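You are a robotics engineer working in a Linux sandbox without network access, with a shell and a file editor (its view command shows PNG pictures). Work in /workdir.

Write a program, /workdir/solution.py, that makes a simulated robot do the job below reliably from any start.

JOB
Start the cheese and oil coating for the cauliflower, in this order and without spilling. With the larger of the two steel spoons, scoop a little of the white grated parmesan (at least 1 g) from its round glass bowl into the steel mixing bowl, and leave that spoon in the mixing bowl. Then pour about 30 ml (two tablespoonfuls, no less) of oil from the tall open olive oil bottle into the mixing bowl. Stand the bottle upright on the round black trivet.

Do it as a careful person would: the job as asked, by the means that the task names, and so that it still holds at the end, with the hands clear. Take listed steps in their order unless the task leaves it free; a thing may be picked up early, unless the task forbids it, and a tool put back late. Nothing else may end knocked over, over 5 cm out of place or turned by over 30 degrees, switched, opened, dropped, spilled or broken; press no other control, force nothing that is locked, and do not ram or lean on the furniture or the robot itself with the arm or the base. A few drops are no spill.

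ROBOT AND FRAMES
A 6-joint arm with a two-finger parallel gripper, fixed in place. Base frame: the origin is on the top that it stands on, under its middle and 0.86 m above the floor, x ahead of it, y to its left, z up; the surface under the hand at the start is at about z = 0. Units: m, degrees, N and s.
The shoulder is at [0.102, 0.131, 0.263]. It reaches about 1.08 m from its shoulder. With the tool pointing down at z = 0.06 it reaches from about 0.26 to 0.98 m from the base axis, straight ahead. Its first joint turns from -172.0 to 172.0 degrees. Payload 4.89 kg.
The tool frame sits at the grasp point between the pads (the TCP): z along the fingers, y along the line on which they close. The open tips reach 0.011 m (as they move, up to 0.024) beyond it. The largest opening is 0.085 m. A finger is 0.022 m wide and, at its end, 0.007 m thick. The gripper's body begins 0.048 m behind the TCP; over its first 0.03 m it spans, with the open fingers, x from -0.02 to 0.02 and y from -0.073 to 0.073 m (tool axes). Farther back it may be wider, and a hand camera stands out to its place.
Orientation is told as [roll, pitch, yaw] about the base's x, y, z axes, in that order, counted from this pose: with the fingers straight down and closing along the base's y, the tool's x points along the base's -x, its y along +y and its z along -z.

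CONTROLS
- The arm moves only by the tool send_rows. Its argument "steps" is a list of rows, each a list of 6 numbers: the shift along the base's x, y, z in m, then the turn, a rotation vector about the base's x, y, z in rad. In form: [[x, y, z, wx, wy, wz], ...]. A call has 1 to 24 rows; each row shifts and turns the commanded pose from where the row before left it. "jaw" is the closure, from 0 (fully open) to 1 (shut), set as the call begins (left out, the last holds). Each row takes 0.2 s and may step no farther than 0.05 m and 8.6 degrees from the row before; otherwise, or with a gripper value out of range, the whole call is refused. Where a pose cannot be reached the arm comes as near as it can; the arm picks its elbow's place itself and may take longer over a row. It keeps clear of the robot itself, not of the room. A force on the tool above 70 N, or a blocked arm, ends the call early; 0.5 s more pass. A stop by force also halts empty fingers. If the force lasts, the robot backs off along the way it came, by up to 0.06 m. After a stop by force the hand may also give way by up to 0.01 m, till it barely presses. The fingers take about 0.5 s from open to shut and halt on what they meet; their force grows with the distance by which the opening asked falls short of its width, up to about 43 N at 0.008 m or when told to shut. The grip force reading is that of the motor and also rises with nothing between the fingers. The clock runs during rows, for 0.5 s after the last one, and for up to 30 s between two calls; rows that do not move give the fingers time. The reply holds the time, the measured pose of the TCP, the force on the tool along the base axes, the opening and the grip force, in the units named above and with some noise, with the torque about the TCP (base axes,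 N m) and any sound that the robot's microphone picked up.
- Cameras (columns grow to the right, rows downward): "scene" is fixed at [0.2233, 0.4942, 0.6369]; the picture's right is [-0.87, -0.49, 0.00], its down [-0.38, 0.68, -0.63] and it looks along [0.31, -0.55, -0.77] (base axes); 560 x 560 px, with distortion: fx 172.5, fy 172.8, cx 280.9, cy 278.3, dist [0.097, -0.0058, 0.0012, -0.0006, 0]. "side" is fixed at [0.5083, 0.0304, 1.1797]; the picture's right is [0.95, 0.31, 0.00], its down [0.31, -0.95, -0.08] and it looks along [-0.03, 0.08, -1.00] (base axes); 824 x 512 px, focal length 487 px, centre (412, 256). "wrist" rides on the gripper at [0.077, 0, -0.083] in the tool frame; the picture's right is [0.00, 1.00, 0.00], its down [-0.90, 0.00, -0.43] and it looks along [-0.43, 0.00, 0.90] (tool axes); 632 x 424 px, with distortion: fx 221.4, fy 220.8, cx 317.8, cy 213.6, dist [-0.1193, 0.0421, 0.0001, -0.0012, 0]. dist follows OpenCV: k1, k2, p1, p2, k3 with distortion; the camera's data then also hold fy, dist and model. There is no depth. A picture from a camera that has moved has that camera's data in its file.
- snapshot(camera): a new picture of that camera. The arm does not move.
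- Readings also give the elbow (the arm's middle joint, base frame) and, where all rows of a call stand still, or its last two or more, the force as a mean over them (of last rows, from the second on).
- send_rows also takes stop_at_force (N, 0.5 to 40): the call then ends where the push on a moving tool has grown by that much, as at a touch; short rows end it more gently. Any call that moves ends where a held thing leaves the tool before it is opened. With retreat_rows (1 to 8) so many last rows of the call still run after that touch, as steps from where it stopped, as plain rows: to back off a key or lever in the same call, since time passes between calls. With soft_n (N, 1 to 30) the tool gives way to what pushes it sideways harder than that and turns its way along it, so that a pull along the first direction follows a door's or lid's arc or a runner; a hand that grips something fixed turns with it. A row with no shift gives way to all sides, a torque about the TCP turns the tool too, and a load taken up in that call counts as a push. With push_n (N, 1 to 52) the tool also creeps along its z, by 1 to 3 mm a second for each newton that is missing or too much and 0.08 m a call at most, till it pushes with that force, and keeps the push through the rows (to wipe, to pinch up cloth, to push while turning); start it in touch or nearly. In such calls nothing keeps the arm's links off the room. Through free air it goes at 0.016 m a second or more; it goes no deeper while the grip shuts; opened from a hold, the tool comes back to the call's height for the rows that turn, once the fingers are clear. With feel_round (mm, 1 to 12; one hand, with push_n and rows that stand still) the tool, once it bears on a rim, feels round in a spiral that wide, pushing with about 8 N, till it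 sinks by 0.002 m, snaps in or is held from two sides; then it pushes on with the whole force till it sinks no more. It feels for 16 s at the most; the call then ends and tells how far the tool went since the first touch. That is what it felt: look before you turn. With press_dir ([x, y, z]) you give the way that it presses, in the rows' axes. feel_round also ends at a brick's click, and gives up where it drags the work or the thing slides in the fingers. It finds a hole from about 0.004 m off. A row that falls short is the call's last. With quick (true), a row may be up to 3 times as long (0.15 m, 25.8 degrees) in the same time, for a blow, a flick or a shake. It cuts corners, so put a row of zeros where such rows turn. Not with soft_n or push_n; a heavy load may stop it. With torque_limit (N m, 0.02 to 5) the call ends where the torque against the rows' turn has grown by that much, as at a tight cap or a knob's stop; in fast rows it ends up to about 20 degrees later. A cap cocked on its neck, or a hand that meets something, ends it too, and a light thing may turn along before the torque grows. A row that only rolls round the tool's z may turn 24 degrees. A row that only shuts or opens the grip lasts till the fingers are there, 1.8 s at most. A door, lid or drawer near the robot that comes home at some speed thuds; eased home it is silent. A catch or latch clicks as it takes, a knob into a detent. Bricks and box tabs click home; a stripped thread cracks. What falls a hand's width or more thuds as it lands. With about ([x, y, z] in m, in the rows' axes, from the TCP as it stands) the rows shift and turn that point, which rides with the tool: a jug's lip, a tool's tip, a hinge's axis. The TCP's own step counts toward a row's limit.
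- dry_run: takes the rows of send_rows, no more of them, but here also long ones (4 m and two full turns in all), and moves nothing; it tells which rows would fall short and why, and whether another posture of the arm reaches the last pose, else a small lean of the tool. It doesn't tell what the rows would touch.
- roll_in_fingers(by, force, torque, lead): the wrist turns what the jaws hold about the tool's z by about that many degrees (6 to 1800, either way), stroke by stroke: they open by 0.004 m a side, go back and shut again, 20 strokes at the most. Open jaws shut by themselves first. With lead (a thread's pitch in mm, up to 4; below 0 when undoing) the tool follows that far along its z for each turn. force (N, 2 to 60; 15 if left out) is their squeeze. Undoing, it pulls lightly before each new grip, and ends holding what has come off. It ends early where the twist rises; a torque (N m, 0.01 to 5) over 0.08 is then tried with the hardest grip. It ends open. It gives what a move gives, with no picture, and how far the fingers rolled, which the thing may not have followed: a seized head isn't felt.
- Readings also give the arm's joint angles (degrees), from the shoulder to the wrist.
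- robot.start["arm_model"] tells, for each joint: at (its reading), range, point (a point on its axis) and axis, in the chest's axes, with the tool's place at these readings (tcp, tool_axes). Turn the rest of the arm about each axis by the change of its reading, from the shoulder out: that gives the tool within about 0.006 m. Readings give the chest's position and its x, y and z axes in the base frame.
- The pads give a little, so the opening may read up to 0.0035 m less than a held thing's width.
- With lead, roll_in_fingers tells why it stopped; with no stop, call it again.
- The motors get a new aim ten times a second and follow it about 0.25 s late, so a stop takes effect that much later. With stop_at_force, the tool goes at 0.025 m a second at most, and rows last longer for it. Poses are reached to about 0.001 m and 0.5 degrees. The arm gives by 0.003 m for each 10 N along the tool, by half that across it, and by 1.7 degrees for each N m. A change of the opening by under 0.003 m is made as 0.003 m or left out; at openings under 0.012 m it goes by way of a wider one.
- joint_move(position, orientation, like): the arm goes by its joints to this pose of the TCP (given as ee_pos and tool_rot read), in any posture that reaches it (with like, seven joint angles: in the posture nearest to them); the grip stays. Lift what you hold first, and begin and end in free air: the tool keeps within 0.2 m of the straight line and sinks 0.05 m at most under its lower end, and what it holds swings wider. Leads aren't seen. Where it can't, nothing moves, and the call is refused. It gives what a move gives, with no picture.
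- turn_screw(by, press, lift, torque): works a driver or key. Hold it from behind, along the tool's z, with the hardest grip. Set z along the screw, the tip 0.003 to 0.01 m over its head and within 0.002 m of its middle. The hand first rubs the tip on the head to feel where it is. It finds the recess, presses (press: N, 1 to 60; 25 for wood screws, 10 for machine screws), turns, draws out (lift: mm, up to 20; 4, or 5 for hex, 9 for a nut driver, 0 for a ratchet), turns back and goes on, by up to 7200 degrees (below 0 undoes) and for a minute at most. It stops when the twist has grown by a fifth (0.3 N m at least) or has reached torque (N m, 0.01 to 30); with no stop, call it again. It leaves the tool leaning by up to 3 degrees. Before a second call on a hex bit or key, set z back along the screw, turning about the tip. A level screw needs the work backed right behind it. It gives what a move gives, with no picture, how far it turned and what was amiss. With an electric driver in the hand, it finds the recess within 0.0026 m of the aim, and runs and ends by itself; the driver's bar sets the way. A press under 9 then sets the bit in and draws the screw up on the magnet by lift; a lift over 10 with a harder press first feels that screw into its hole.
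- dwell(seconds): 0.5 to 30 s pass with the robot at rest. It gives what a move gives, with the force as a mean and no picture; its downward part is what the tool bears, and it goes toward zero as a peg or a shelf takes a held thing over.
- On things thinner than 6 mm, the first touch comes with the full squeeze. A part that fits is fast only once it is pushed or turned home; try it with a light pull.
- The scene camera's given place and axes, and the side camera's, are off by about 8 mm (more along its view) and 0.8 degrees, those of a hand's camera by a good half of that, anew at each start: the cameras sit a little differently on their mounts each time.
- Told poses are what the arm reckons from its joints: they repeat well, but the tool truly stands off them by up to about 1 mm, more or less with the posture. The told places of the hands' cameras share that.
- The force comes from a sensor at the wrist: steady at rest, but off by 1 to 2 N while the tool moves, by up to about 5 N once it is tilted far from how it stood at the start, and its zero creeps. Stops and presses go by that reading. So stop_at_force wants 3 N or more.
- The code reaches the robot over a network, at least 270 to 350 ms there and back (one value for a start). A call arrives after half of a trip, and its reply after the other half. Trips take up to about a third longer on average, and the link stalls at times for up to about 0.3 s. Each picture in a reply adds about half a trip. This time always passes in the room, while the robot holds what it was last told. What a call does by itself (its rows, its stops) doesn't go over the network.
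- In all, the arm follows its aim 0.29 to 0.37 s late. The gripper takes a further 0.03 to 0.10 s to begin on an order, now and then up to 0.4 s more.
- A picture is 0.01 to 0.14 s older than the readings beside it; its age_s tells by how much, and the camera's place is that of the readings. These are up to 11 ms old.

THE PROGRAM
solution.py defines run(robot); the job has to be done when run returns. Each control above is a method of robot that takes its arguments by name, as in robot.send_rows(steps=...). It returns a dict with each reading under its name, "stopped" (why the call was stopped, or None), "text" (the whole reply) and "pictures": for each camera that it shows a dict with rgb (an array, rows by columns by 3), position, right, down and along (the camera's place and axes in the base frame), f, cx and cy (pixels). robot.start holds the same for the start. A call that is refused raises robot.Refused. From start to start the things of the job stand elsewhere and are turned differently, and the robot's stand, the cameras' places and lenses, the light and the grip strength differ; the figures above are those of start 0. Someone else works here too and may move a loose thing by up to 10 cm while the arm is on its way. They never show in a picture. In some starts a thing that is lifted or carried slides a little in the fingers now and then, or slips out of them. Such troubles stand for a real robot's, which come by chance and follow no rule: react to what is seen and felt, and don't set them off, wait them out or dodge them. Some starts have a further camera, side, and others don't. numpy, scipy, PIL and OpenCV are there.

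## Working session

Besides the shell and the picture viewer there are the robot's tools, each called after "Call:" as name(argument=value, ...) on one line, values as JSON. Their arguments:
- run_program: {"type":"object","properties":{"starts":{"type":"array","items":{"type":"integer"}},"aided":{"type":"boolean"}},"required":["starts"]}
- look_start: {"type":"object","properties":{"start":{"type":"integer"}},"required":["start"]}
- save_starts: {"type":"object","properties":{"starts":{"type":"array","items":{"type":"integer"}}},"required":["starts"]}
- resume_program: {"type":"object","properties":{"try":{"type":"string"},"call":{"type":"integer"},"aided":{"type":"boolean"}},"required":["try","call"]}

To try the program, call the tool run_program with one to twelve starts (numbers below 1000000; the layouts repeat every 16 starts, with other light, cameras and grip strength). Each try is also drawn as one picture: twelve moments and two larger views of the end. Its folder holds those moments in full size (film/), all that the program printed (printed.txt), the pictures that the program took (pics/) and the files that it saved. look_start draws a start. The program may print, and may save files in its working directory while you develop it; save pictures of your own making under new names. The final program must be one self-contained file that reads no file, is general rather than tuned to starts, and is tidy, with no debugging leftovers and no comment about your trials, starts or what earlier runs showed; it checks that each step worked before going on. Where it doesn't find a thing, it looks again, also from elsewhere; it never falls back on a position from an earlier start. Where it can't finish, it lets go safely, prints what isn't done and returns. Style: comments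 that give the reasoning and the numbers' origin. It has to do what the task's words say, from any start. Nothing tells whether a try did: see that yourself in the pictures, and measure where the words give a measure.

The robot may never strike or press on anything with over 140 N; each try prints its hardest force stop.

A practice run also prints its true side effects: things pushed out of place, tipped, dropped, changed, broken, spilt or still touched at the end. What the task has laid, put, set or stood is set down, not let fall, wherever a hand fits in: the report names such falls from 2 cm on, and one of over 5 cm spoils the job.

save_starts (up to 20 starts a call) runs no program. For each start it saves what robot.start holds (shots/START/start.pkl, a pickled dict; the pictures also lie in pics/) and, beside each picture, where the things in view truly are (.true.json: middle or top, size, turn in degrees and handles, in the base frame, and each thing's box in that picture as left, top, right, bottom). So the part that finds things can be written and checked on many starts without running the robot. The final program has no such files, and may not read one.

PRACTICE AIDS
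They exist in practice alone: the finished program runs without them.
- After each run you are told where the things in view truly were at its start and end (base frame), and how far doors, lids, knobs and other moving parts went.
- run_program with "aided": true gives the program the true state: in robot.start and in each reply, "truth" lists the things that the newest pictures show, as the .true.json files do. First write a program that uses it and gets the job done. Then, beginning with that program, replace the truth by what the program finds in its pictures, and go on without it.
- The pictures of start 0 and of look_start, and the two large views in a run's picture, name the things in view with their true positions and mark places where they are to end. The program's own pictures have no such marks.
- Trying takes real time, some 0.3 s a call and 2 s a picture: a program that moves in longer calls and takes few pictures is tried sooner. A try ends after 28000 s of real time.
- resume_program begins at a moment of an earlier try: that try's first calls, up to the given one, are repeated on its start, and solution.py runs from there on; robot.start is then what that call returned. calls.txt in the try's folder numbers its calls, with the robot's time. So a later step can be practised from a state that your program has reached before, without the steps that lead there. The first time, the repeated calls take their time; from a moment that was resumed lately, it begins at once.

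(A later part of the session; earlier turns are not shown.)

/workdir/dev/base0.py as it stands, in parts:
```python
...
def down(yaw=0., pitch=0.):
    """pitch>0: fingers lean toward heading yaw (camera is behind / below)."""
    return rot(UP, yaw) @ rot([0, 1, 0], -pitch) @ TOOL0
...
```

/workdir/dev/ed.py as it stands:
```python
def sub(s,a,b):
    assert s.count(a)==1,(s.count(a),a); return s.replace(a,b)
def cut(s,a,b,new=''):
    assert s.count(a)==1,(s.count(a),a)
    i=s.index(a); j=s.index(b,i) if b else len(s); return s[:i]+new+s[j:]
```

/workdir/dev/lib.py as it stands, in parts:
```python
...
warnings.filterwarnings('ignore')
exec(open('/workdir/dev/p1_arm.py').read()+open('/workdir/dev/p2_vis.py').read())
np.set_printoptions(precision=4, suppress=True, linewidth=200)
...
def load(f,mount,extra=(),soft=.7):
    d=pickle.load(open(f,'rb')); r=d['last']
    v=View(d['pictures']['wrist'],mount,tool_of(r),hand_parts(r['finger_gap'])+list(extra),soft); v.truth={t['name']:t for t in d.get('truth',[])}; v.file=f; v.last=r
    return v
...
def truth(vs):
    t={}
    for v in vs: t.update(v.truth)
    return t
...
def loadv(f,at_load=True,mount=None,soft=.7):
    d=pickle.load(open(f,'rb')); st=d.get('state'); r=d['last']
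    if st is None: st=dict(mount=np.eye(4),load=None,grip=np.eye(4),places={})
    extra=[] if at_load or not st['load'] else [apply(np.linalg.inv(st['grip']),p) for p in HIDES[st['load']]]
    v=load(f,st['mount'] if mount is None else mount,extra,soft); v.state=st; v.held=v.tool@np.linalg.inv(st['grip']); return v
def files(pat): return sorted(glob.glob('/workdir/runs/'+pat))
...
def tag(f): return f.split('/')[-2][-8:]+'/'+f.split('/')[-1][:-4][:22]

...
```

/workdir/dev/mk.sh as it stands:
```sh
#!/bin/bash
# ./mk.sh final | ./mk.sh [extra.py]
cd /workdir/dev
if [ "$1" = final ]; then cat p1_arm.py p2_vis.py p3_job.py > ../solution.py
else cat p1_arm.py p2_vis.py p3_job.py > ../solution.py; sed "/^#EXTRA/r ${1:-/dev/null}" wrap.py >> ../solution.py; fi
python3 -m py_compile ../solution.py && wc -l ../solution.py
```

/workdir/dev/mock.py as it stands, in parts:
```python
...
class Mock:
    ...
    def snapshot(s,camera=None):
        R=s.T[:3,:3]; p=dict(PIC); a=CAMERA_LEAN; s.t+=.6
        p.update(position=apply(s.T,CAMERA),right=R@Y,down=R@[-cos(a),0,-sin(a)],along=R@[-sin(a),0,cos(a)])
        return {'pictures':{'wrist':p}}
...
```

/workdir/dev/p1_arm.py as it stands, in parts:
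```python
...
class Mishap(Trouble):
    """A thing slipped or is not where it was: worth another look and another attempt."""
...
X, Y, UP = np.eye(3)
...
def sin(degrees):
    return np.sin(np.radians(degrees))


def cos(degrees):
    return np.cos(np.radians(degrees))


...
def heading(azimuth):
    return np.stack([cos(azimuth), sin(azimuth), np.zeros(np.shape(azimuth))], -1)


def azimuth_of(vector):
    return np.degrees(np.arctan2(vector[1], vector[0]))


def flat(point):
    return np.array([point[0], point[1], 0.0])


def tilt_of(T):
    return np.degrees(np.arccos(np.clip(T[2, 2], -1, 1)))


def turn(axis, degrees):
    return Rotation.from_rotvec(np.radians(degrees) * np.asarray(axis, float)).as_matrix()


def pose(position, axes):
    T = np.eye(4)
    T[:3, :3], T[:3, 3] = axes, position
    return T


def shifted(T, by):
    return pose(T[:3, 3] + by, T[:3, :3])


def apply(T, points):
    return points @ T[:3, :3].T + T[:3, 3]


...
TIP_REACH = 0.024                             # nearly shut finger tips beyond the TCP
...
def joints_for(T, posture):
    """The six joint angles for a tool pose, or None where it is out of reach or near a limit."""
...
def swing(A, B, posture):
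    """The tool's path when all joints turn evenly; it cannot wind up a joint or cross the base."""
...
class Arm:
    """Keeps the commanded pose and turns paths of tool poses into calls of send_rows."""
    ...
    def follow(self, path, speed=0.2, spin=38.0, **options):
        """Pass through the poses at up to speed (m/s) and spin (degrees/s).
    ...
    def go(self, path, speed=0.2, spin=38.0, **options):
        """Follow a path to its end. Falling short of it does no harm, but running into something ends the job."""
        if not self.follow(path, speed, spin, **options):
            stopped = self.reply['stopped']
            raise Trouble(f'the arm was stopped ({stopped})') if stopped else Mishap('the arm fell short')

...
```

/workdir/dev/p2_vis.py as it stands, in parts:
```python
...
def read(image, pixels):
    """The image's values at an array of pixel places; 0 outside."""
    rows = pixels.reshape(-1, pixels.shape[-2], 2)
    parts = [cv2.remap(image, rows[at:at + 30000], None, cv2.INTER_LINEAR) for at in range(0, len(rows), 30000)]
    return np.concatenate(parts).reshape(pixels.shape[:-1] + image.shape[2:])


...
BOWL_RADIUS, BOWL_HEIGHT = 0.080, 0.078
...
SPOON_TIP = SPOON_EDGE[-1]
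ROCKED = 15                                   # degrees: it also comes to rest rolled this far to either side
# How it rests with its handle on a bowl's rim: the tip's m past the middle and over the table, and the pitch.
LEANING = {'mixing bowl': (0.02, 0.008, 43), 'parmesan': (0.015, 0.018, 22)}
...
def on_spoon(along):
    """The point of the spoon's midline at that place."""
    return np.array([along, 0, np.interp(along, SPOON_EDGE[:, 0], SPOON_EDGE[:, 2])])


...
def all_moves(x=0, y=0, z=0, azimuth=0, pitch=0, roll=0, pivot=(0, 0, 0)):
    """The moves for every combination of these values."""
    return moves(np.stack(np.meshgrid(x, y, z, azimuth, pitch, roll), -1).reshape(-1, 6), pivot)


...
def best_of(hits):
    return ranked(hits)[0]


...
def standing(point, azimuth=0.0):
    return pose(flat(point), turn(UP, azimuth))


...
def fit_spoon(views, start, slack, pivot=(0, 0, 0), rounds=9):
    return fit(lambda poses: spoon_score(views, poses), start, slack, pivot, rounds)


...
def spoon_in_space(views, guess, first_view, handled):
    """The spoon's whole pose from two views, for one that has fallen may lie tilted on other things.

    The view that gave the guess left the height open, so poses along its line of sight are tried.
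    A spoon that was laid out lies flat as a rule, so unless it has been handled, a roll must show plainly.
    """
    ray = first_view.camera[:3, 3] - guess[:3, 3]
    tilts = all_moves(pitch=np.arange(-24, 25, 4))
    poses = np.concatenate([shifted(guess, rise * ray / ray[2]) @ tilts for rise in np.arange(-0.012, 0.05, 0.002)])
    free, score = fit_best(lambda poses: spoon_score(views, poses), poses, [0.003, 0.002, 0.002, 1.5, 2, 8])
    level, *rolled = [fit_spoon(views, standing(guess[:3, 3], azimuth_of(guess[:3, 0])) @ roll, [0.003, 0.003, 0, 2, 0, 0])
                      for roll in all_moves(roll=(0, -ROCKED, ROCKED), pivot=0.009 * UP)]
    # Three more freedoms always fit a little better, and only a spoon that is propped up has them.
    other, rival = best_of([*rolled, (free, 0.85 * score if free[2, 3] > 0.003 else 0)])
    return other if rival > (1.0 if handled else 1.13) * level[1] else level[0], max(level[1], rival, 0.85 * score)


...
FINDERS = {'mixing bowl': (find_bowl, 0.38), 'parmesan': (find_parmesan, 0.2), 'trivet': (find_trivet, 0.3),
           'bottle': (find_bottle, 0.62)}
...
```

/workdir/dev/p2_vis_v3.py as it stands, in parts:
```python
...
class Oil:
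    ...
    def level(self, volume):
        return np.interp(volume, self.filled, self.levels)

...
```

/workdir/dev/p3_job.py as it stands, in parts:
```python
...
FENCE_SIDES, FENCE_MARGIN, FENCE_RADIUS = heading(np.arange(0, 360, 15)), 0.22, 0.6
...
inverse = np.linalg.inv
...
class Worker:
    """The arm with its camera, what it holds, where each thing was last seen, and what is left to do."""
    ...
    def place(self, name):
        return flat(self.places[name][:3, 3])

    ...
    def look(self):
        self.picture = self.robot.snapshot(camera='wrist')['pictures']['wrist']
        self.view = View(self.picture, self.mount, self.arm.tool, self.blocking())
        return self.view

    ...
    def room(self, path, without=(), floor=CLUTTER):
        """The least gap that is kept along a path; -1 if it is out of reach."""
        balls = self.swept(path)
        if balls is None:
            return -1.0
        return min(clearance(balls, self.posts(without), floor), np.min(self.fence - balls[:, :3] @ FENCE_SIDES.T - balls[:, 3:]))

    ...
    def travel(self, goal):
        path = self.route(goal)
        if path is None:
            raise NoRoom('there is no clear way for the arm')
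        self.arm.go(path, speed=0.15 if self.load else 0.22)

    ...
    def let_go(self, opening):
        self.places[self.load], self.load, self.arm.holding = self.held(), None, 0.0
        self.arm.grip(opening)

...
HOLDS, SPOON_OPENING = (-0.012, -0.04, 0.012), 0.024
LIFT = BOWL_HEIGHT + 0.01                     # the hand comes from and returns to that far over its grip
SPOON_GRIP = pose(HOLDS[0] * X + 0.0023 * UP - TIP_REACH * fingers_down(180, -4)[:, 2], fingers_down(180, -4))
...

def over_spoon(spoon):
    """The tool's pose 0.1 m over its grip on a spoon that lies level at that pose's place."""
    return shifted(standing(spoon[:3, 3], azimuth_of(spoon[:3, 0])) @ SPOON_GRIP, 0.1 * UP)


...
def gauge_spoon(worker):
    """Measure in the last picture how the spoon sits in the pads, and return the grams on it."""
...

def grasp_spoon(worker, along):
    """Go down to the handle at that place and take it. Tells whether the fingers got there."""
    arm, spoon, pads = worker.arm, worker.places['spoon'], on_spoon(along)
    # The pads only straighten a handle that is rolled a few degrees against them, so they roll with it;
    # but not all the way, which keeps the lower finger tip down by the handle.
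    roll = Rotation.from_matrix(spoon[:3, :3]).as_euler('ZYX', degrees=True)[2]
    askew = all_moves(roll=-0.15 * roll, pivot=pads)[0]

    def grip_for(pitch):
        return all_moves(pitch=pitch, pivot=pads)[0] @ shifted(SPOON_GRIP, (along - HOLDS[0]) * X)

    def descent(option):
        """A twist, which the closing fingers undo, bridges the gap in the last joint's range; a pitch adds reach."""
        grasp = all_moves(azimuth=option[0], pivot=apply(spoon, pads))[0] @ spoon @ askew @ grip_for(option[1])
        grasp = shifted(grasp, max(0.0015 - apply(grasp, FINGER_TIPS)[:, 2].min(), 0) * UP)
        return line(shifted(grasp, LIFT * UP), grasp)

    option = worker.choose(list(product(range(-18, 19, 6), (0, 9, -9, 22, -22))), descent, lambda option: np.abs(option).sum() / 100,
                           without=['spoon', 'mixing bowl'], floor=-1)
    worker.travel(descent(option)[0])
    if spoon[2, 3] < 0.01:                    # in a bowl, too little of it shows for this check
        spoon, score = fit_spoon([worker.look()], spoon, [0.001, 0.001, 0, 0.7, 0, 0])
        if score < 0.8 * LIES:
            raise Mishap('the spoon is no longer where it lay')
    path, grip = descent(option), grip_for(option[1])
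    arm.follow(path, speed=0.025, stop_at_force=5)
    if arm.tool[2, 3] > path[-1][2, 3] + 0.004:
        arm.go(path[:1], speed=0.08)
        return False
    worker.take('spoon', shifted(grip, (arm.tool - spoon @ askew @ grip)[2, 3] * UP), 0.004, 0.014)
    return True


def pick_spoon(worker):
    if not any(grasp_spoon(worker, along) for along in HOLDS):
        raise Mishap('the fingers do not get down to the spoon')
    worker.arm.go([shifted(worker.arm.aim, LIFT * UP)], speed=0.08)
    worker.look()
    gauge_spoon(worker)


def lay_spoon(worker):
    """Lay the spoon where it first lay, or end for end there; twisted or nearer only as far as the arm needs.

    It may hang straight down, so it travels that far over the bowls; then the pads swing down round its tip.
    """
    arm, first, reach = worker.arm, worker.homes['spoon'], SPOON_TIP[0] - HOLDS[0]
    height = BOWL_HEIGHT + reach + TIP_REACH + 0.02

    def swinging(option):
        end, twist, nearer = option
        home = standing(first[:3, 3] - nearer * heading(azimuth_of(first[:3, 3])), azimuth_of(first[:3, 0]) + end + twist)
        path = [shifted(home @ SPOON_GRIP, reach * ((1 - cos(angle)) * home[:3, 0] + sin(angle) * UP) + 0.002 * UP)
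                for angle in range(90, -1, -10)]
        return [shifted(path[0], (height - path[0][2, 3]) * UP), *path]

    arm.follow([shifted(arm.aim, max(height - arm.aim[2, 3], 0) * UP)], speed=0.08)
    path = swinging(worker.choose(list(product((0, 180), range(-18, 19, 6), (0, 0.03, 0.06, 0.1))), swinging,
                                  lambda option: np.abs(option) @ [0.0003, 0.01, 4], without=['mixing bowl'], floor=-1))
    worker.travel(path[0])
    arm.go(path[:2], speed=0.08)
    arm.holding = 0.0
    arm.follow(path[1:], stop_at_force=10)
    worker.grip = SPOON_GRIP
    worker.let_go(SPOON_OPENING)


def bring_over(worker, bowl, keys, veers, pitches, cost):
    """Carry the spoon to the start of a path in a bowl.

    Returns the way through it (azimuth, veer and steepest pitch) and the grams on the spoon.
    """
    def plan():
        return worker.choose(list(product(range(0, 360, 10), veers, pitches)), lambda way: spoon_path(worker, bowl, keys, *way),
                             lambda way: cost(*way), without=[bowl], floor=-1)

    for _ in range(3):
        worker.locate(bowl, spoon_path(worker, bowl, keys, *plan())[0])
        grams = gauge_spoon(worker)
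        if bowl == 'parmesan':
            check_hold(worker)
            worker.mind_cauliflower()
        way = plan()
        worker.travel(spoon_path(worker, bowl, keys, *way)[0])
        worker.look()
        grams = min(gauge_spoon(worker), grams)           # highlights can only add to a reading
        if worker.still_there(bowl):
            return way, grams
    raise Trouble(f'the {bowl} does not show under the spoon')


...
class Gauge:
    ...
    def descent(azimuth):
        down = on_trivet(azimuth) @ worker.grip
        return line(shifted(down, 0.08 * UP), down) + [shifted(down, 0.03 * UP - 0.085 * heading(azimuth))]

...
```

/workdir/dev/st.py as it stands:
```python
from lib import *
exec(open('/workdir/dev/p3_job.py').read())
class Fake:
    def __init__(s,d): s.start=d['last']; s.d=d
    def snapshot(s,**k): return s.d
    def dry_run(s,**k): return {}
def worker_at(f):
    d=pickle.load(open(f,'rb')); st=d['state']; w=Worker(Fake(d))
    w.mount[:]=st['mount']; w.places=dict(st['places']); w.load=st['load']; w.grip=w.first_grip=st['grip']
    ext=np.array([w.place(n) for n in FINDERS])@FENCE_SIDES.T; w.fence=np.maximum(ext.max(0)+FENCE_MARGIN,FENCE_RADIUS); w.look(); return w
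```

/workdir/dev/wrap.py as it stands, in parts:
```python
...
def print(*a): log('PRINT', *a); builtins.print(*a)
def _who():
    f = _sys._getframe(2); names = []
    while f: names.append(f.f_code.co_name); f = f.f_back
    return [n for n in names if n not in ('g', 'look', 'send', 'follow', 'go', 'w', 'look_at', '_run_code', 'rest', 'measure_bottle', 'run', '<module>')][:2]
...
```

```bash
cd /workdir/dev; cat > e_v13.py <<'EOF'
from ed import sub, cut
s = open('p2_vis.py').read()
s = sub(s, '''# How it rests with its handle on a bowl's rim''', '''FACE_DOWN = pose(0.015 * UP, turn(Y, -2) @ turn(X, 180))      # after a fall it may lie on the arch of its neck
# How it rests with its handle on a bowl's rim''')
s = sub(s, '''    other, rival = best_of([*rolled, (free, 0.85 * score if free[2, 3] > 0.003 else 0)])
''', '''    rivals = [*rolled, (free, 0.85 * score if free[2, 3] > 0.003 else 0)]
    if handled:
        fallen, fits = fit_spoon(views, level[0] @ FACE_DOWN, [0.003, 0.003, 0.001, 2, 1, 5], 0.02 * X)
        rivals.append((fallen, 0.9 * fits))
    other, rival = best_of(rivals)
''')
open('p2_vis.py', 'w').write(s)
EOF
PYTHONPATH=. python3 e_v13.py; cat > t116.py <<'EOF'
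from lib import *
import re
out=[]
for d in sum([files(r+'_start*') for r in sys.argv[1:]],[]):
    fs=sorted(glob.glob(d+'/v*pkl'))
    for i,f in enumerate(fs):
        if 'grasp_spoon' in f and 'search_spoon' in fs[i-1] and 'search_spoon' in fs[i-2]:
            up=loadv(f).state['places']['spoon']
            if up[2,3]>.01: continue
            vs=[loadv(g) for g in fs[i-2:i]]
            base=standing(up[:3,3],azimuth_of(up[:3,0]))
            best=max(fit_spoon(vs,base@r,[.003,.003,0,2,0,0])[1] for r in all_moves(roll=(0,-15,15),pivot=.009*UP))
            T,s=fit_spoon(vs,base@FACE_DOWN,[0.003, 0.003, 0.001, 2, 1, 5],.02*X)
            out.append((round(s/best,2),round(s,2),tag(f)[5:13]))
out.sort(); print(len(out),[o[0] for o in out[::8]]); print([(float(a),float(b),c) for a,b,c in out[-12:]])
EOF
python3 t116.py 024 026 027 029 030 031
```

```text
124 [np.float32(0.56), np.float32(0.6), np.float32(0.64), np.float32(0.65), np.float32(0.67), np.float32(0.69), np.float32(0.71), np.float32(0.73), np.float32(0.74), np.float32(0.77), np.float32(0.82), np.float32(0.84), np.float32(0.87), np.float32(0.93), np.float32(1.04), np.float32(1.98)]
[(1.0399999618530273, 0.33000001311302185, '378/v035'), (1.149999976158142, 0.36000001430511475, '314/v061'), (1.659999966621399, 0.4300000071525574, '384/v160'), (1.690000057220459, 0.3400000035762787, '324/v317'), (1.7300000190734863, 0.3799999952316284, '384/v130'), (1.75, 0.33000001311302185, '384/v232'), (1.8700000047683716, 0.30000001192092896, '324/v115'), (1.9700000286102295, 0.4300000071525574, '384/v179'), (1.9800000190734863, 0.3199999928474426, '324/v376'), (2.069999933242798, 0.36000001430511475, '324/v211'), (2.0999999046325684, 0.36000001430511475, '384/v250'), (2.25, 0.3100000023841858, '324/v148')]
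```

```bash
cd /workdir/dev; cat > e_v13b.py <<'EOF'
from ed import sub, cut
s = open('p2_vis.py').read()
s = sub(s, '''    rivals = [*rolled, (free, 0.85 * score if free[2, 3] > 0.003 else 0)]
    if handled:
        fallen, fits = fit_spoon(views, level[0] @ FACE_DOWN, [0.003, 0.003, 0.001, 2, 1, 5], 0.02 * X)
        rivals.append((fallen, 0.9 * fits))
    other, rival = best_of(rivals)
''', '''    other, rival = best_of([*rolled, (free, 0.85 * score if free[2, 3] > 0.003 else 0)])
''')
s = sub(s, '''    # Three more freedoms always fit''', '''    # Face down, its bowl's edge lies 12 mm lower and the end of its handle higher, which the two views show plainly.
    fallen = fit_spoon(views, level[0] @ FACE_DOWN, [0.003, 0.003, 0.001, 2, 1, 5], 0.02 * X)
    if fallen[1] > 1.35 * best_of([level, *rolled])[1] and fallen[1] > score:
        return fallen
    # Three more freedoms always fit''')
open('p2_vis.py', 'w').write(s)

s = open('p3_job.py').read()
s = sub(s, '''LIFT = BOWL_HEIGHT''', '''END_HOLD = -0.07                              # for turning it over: from here the handle's end can swing past the palm
LIFT = BOWL_HEIGHT''')
s = sub(s, '''def grasp_spoon(worker, along):
    """Go down to the handle at that place and take it. Tells whether the fingers got there."""
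    arm, spoon, pads = worker.arm, worker.places['spoon'], on_spoon(along)
''', '''def grasp_spoon(worker, along, pitches):
    """Go down to the handle at that place and take it. Tells whether the fingers got there.

    A spoon that lies face down is reckoned with as if it lay face up in the same place.
    """
    arm, spoon, pads = worker.arm, worker.places['spoon'], on_spoon(along)
    righted = inverse(FACE_DOWN) if spoon[2, 2] < 0 else np.eye(4)
''')
s = sub(s, '''    roll = Rotation.from_matrix(spoon[:3, :3]).as_euler('ZYX', degrees=True)[2]
    askew = all_moves(roll=-0.15 * roll, pivot=pads)[0]

    def grip_for(pitch):
        return all_moves(pitch=pitch, pivot=pads)[0] @ shifted(SPOON_GRIP, (along - HOLDS[0]) * X)
''', '''    roll = Rotation.from_matrix((spoon @ righted)[:3, :3]).as_euler('ZYX', degrees=True)[2]
    askew = righted @ all_moves(roll=-0.15 * roll, pivot=pads)[0]
''')
s = sub(s, "@ spoon @ askew @ grip_for(option[1])", "@ spoon @ askew @ spoon_grip(along, option[1])")
s = sub(s, "(0, 9, -9, 22, -22))), descent, lambda option: np.abs(option).sum() / 100,", "pitches)), descent, lambda option: np.abs(option).sum() / 100,")
s = sub(s, "    if spoon[2, 3] < 0.01:                    # in a bowl", "    if (spoon @ righted)[2, 3] < 0.01:        # in a bowl")
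s = sub(s, "descent(option), grip_for(option[1])", "descent(option), spoon_grip(along, option[1])")
s = sub(s, '''def over_spoon(spoon):''', '''def spoon_grip(along, pitch=0.0, azimuth=0.0):
    """The tool's pose on the spoon with the pads at that place, leaning toward the tip by the pitch."""
    return all_moves(azimuth=azimuth, pitch=pitch, pivot=on_spoon(along))[0] @ shifted(SPOON_GRIP, (along - HOLDS[0]) * X)


def over_spoon(spoon):''')
s = cut(s, 'def pick_spoon(worker):', 'def bring_over(', '''def pick_spoon(worker):
    face_down = worker.places['spoon'][2, 2] < 0
    holds = [(END_HOLD, (-25,))] * face_down + [(along, (0, 9, -9, 22, -22)) for along in HOLDS]
    if not any(grasp_spoon(worker, *hold) for hold in holds):
        raise Mishap('the fingers do not get down to the spoon')
    worker.arm.go([shifted(worker.arm.aim, LIFT * UP)], speed=0.08)
    if face_down:
        raise Mishap('the spoon is face down')
    worker.look()
    gauge_spoon(worker)


def lay_spoon(worker):
    """Lay the spoon where it first lay, or end for end there; twisted or nearer only as far as the arm needs.

    It may hang straight down, so it travels that far over the bowls; then the pads swing down round its tip.
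    One that is held by its end is face down. The hand first pitches it 10 degrees past the upright,
    and comes upright itself during the swing, so that the table turns the spoon over between the pads.
    """
    arm, first = worker.arm, worker.homes['spoon']
    over = apply(worker.first_grip, TIP_REACH * UP)[0] < (END_HOLD + HOLDS[1]) / 2
    along = END_HOLD if over else HOLDS[0]
    reach = SPOON_TIP[0] - along
    height = BOWL_HEIGHT + reach + TIP_REACH + 0.02

    def swinging(option):
        end, twist, nearer = option
        home = standing(first[:3, 3] - nearer * heading(azimuth_of(first[:3, 3])), azimuth_of(first[:3, 0]) + end + twist)
        path = [home @ shifted(spoon_grip(along, over * min(angle, 75), over * 180),
                               reach * ((1 - cos(angle)) * X + sin(angle) * UP) + 0.002 * UP) for angle in range(90, -1, -10)]
        return [shifted(path[0], (height - path[0][2, 3]) * UP), *path]

    arm.follow([shifted(arm.aim, max(height - arm.aim[2, 3], 0) * UP)], speed=0.08)
    path = swinging(worker.choose(list(product((0, 180), range(-18, 19, 6), (0, 0.03, 0.06, 0.1))), swinging,
                                  lambda option: np.abs(option) @ [0.0003, 0.01, 4], without=['mixing bowl'], floor=-1))
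    worker.travel(path[0])
    arm.go(path[:2], speed=0.08)
    arm.holding = 0.0
    arm.follow(path[1:], stop_at_force=10)
    worker.grip = spoon_grip(along, 0, over * 180)
    worker.let_go(SPOON_OPENING)


''')
open('p3_job.py', 'w').write(s)
EOF
cat ed.py; PYTHONPATH=. python3 e_v13b.py; ./mk.sh; cat > t117.py <<'EOF'
from st import *
seen=set()
for d in files('030_start*')+files('031_start*'):
    n=int(d[-3:])%16
    if n in seen: continue
    seen.add(n)
    w=worker_at(sorted(glob.glob(d+'/v*pick_spoon*'))[0]); sp=w.places['spoon']; w.homes['spoon']=sp
    w.grip=w.first_grip=spoon_grip(END_HOLD,-25); w.arm.gap=.011
    T=shifted(sp@w.grip,.26*UP); w.arm.aim=w.arm.tool=T
    log=[]
    w.arm.follow=lambda path,*a,**k:(setattr(w.arm,'aim',path[-1]),True)[1]; w.arm.grip=lambda o:None
    ch=w.choose
    def choose(options,path_of,*a,**k):
        ok=[o for o in options if w.room(path_of(o),**k)>-.01]
        o=ch(options,path_of,*a,**k); log.append((o,round(w.room(path_of(o),**k),3),len(ok))); return o
    w.choose=choose
    try: lay_spoon(w); print(n,log)
    except Trouble as e: print(n,'FAIL',e,log)
EOF
python3 t117.py
```

```text
def sub(s,a,b):
    assert s.count(a)==1,(s.count(a),a); return s.replace(a,b)
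def cut(s,a,b,new=''):
    assert s.count(a)==1,(s.count(a),a)
    i=s.index(a); j=s.index(b,i) if b else len(s); return s[:i]+new+s[j:]
1938 ../solution.py
2 [((0, 0, 0), np.float64(-0.004), 28)]
3 FAIL no pose of the arm has room for the next move []
4 [((180, 0, 0), np.float64(0.074), 22)]
5 [((0, 0, 0), np.float64(0.09), 26)]
6 [((0, 0, 0), np.float64(0.109), 46)]
7 [((0, 0, 0), np.float64(0.04), 29)]
8 [((0, 0, 0), np.float64(0.037), 25)]
9 [((0, 0, 0), np.float64(0.089), 28)]
10 [((0, -12, 0), np.float64(0.036), 38)]
11 [((180, 0, 0), np.float64(0.115), 42)]
12 [((0, 0, 0), np.float64(0.141), 30)]
13 [((0, 0, 0), np.float64(0.027), 23)]
14 FAIL no pose of the arm has room for the next move []
15 [((0, 0, 0), np.float64(0.096), 39)]
0 [((180, 0, 0), np.float64(0.1), 41)]
1 [((0, 0, 0), np.float64(0.091), 32)]
```

```bash
cd /workdir/dev; cat > t118.py <<'EOF'
from st import *
for d in files('030_start371')+files('031_start382')+files('030_start370'):
    w=worker_at(sorted(glob.glob(d+'/v*pick_spoon*'))[0]); first=w.places['spoon']
    w.grip=w.first_grip=spoon_grip(END_HOLD,-25); w.arm.gap=.011; reach=SPOON_TIP[0]-END_HOLD
    print(d[-3:],first[:3,3],azimuth_of(first[:3,0]),w.fence)
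    for top in (75,60,45):
      for end in (0,180):
        row=[]
        for twist in range(-48,49,12):
            home=standing(first[:3,3],azimuth_of(first[:3,0])+end+twist)
            path=[home @ shifted(spoon_grip(END_HOLD, min(angle, top), 180), reach * ((1 - cos(angle)) * X + sin(angle) * UP) + 0.002 * UP) for angle in range(90, -1, -10)]
            path=[shifted(path[0],.1*UP)]+path
            n=[i for i,T in enumerate(path) if joints_for(T,w.arm.posture) is None]
            row.append('%5.0f'%(1000*w.room(path,without=['mixing bowl'],floor=-1)) if not n else '%2d-%2d'%(n[0],n[-1]))
        print(top,'%3d'%end,' '.join(row))
EOF
python3 t118.py
```

```text
371 [ 0.9071 -0.0664  0.    ] -123.33837376936694 [1.2823 1.2543 1.1558 1.0194 0.8625 0.7242 0.6097 0.6    0.6    0.6    0.6    0.6    0.6    0.6    0.6    0.6    0.6    0.6    0.6    0.6    0.7238 0.9488 1.1242 1.238 ]
75   0  0- 9  0- 9  0- 9  0- 8  0- 8  0- 6  0- 1  0- 2    80
75 180    34    20    14    20    35  0- 2   -14  0- 4  0- 7
60   0  0- 9  0- 9  0- 9  0- 8  0- 8  0- 6    47    65    80
60 180    50    39    35    39    51    20   -14  4- 4  0- 7
45   0  0- 9  0- 9  0- 9  0- 8  0- 8  5- 6    47    65    80
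45 180    47    35    30    35    48    36     6   -17  0- 7
382 [ 0.6875 -0.5809  0.    ] 138.52528043016213 [1.144  0.9802 0.7873 0.6614 0.6    0.6    0.6    0.6    0.6    0.6    0.6    0.6    0.6    0.6    0.6    0.6    0.6    0.809  1.0236 1.1834 1.2775 1.2996 1.2757 1.2448]
75   0  0- 9  0- 9  0- 9  0-10  0- 9  0- 9  0- 9  0- 9  0- 8
75 180    59    57    64    78    97   116   119   124   130
60   0  0- 9  0- 9  0- 9  0-10  0- 9  0- 9  0- 9  0- 9  0- 8
60 180    78    77    82    94   107   112   116   124   130
45   0  0- 9  0- 9  0- 9  0-10  0- 9  0- 9  0- 9  0- 9  0- 8
45 180    74    72    78    91   102   106   113   123   130
370 [ 0.6235 -0.6582  0.    ] -20.446065040605625 [1.0023 0.8615 0.7595 0.6595 0.6    0.6    0.6    0.6    0.6    0.6    0.6    0.6    0.6    0.6    0.6    0.6    0.6    0.6863 0.9123 1.0912 1.2107 1.2627 1.2436 1.1548]
75   0    54    52    31    11    -4    -6     4  0- 2     7
75 180  0- 9  0-10  0- 9  0- 9  0- 9  0- 9  0- 9  0- 8  0- 6
60   0    51    47    40    27    16    14    22    35     7
60 180  0- 9  0-10  0- 9  0- 9  0- 9  0- 9  0- 9  0- 8  0- 6
45   0    46    40    38    24    12     9    18    33    25
45 180  0- 9  0-10  0- 9  0- 9  0- 9  0- 9  0- 9  0- 8  4- 6
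```

```bash
cd /workdir/dev; sed -n '/^def swing/,/^def /p' p1_arm.py | head -24; cat > t119.py <<'EOF'
from st import *
for d in files('030_start371')+files('031_start382'):
    w=worker_at(sorted(glob.glob(d+'/v*pick_spoon*'))[0]); first=w.places['spoon']
    w.grip=w.first_grip=spoon_grip(END_HOLD,-25); w.arm.gap=.011; reach=SPOON_TIP[0]-END_HOLD
    start=shifted(first@w.grip,.26*UP)
    home=standing(first[:3,3],azimuth_of(first[:3,0])+180)
    goal=shifted(home @ shifted(spoon_grip(END_HOLD, 75, 180), reach * (X + UP)),.11*UP)
    print(joints_for(start,w.arm.posture),joints_for(goal,w.arm.posture))
    if joints_for(start,w.arm.posture) is None: continue
    path=swing(start,goal,w.arm.posture); print([round(tilt_of(T@inverse(w.grip))) for T in path], w.room(path))
EOF
python3 t119.py
```

```text
def swing(A, B, posture):
    """The tool's path when all joints turn evenly; it cannot wind up a joint or cross the base."""
    start, goal = joints_for(A, posture), joints_for(B, posture)
    if start is None or goal is None:
        return [A, B]
    count = 2 + int(np.abs(goal - start).max() / 5)
    return [A] + [links(q)[0] for q in np.linspace(start, goal, count)[1:-1]] + [B]


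def hand_balls(opening):
None [-24.3284  53.6353  65.7688 143.8609  20.9565 -64.0324]
None [-54.1423  54.1355  74.0541 198.7507  78.0331  -4.1852]
```

```bash
cd /workdir/dev; cat > e_v13c.py <<'EOF'
from ed import sub, cut
s = open('p3_job.py').read()
s = sub(s, '''    arm.follow([shifted(arm.aim, max(height - arm.aim[2, 3], 0) * UP)], speed=0.08)
    path = swinging(''', '''    for inward in np.arange(0, 0.2, 0.02):    # at the edge of its reach the arm can only rise by drawing in
        raised = shifted(arm.aim, max(height - arm.aim[2, 3], 0) * UP - inward * flat(arm.aim[:3, 3]))
        if joints_for(raised, arm.posture) is not None:
            break
    arm.follow([raised], speed=0.08)
    path = swinging(''')
open('p3_job.py', 'w').write(s)
EOF
PYTHONPATH=. python3 e_v13c.py; sed -i 's/T=shifted(sp@w.grip,.26\*UP)/T=shifted(sp@w.grip,.09*UP)/' t117.py; python3 t117.py | sed 's/np.float64//' | tr '\n' ' '
cat > x8.py <<'EOF'
# resume with a face-down spoon: keep what the survey found, do the cheese only
_S = pickle.load(open('/workdir/dev/x8_state.pkl', 'rb'))
def _survey(s):
    s.mount[:] = _S['mount']; s.places = dict(_S['places']); s.homes['spoon'] = _S['home']
    ext = np.array([s.place(n) for n in FINDERS]) @ FENCE_SIDES.T; s.fence = np.maximum(ext.max(0) + FENCE_MARGIN, FENCE_RADIUS)
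Worker.survey = _survey
def add_oil(worker, oil): pass
_send = Arm.send
def _send2(s, poses, **k):
    try: return _send(s, poses, **k)
    finally:
        if 'lay_spoon' in _who(): WORKER.robot.snapshot(camera='wrist'); log('    TRUTH', PROXY.truth.get('spoon'))
Arm.send = _send2
EOF
cat > x8_state.py <<'EOF'
from lib import *
d=files(sys.argv[1])[0]
st=loadv(glob.glob(d+'/v%s*pkl'%sys.argv[2])[0]).state
st['home']=loadv(sorted(glob.glob(d+'/v*grasp_spoon*'))[0]).state['places']['spoon']
st['places']['spoon']=loadv([f for f in sorted(glob.glob(d+'/v*grasp_spoon*')) if f.split('/')[-1]>'v'+sys.argv[2]][0]).state['places']['spoon']
pickle.dump(st,open('x8_state.pkl','wb'))
EOF
python3 x8_state.py 031_start384 169; ./mk.sh x8.py; sed -n '163,170p' ../runs/031_start384/calls.txt | cut -c1-100
```

```text
2 [((0, 0, 0), (-0.004), 28)] 3 [((180, -6, 0), (0.027), 25)] 4 [((180, 0, 0), (0.074), 22)] 5 [((0, 0, 0), (0.09), 26)] 6 [((0, 0, 0), (0.109), 46)] 7 [((0, 0, 0), (0.04), 29)] 8 [((0, 0, 0), (0.037), 25)] 9 [((0, 0, 0), (0.089), 28)] 10 [((0, -12, 0), (0.036), 38)] 11 [((180, 0, 0), (0.115), 42)] 12 [((0, 0, 0), (0.141), 30)] 13 [((0, 0, 0), (0.027), 23)] 14 [((180, 0, 0), (0.097), 28)] 15 [((0, 0, 0), (0.096), 39)] 0 [((180, 0, 0), (0.1), 41)] 1 [((0, 0, 0), (0.091), 32)] 1955 ../solution.py
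163 292.4 s send_rows
164 294.6 s send_rows
165 296.1 s send_rows
166 298.1 s send_rows
167 298.6 s dry_run
168 300.7 s send_rows
169 301.1 s snapshot
170 304.8 s dry_run
```

```bash
cd /workdir; ls dev | head -200 | tr '\n' ' '; cat dev/x8.py; wc -l solution.py
```

```text
base0.py bowlpics.py e1.py e10.py e2.py e3.py e4.py e5.py e6.py e6a.py e6b.py e6c.py e6d.py e7.py e8.py e9.py e_v10.py e_v10b.py e_v10c.py e_v10d.py e_v10e.py e_v11.py e_v12.py e_v12b.py e_v12c.py e_v12d.py e_v13.py e_v13b.py e_v13c.py e_v7.py e_v8.py e_v9.py ed.py g0.py g1.py h0.py h1.py h2.py h3.py h4.py h5.py h6.py heap2.py heappics.py layouts.pkl lg.sh lib.py mk.sh mock.py mocks.sh mos.py mv.py p1_arm.py p1_arm_v1.py p1_arm_v6.py p2_old.py p2_vis.py p2_vis_v1.py p2_vis_v12.py p2_vis_v2.py p2_vis_v3.py p2_vis_v4.py p2_vis_v5.py p2_vis_v6.py p3_job.py p3_job_v1.py p3_job_v10.py p3_job_v12.py p3_job_v2.py p3_job_v3.py p3_job_v4.py p3_job_v5.py p3_job_v6.py r1.py r2.py rollset.pkl scan.py sm.sh sq.sh st.py t1.py t10.py t100.py t101.py t102.py t103.py t104.py t105.py t106.py t107.py t108.py t109.py t11.py t110.py t111.py t112.py t113.py t114.py t115.py t116.py t117.py t118.py t119.py t12.py t13.py t14.py t15.py t16.py t17.py t18.py t19.py t2.py t20.py t21.py t22.py t23.py t24.py t25.py t26.py t27.py t28.py t29.py t3.py t30.py t31.py t32.py t33.py t34.py t35.py t36.py t37.py t38.py t39.py t4.py t40.py t41.py t42.py t43.py t44.py t45.py t46.py t47.py t48.py t49.py t5.py t50.py t51.py t52.py t53.py t54.py t55.py t56.py t57.py t6.py t60.py t61.py t62.py t63.py t64.py t65.py t66.py t67.py t68.py t69.py t7.py t70.py t8.py t80.py t81.py t82.py t83.py t84.py t85.py t86.py t86b.py t9.py t90.py t91.py t92.py t93.py t94.py t95.py t96.py t97.py t97b.py t98.py t99.py vis0.py wrap.py x1.py x2.py x3.py x4.py x5.py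 x6.py x7.py x8.py x8_state.pkl x8_state.py x_drop.py # resume with a face-down spoon: keep what the survey found, do the cheese only
_S = pickle.load(open('/workdir/dev/x8_state.pkl', 'rb'))
def _survey(s):
    s.mount[:] = _S['mount']; s.places = dict(_S['places']); s.homes['spoon'] = _S['home']
    ext = np.array([s.place(n) for n in FINDERS]) @ FENCE_SIDES.T; s.fence = np.maximum(ext.max(0) + FENCE_MARGIN, FENCE_RADIUS)
Worker.survey = _survey
def add_oil(worker, oil): pass
_send = Arm.send
def _send2(s, poses, **k):
    try: return _send(s, poses, **k)
    finally:
        if 'lay_spoon' in _who(): WORKER.robot.snapshot(camera='wrist'); log('    TRUTH', PROXY.truth.get('spoon'))
Arm.send = _send2
1955 solution.py
```

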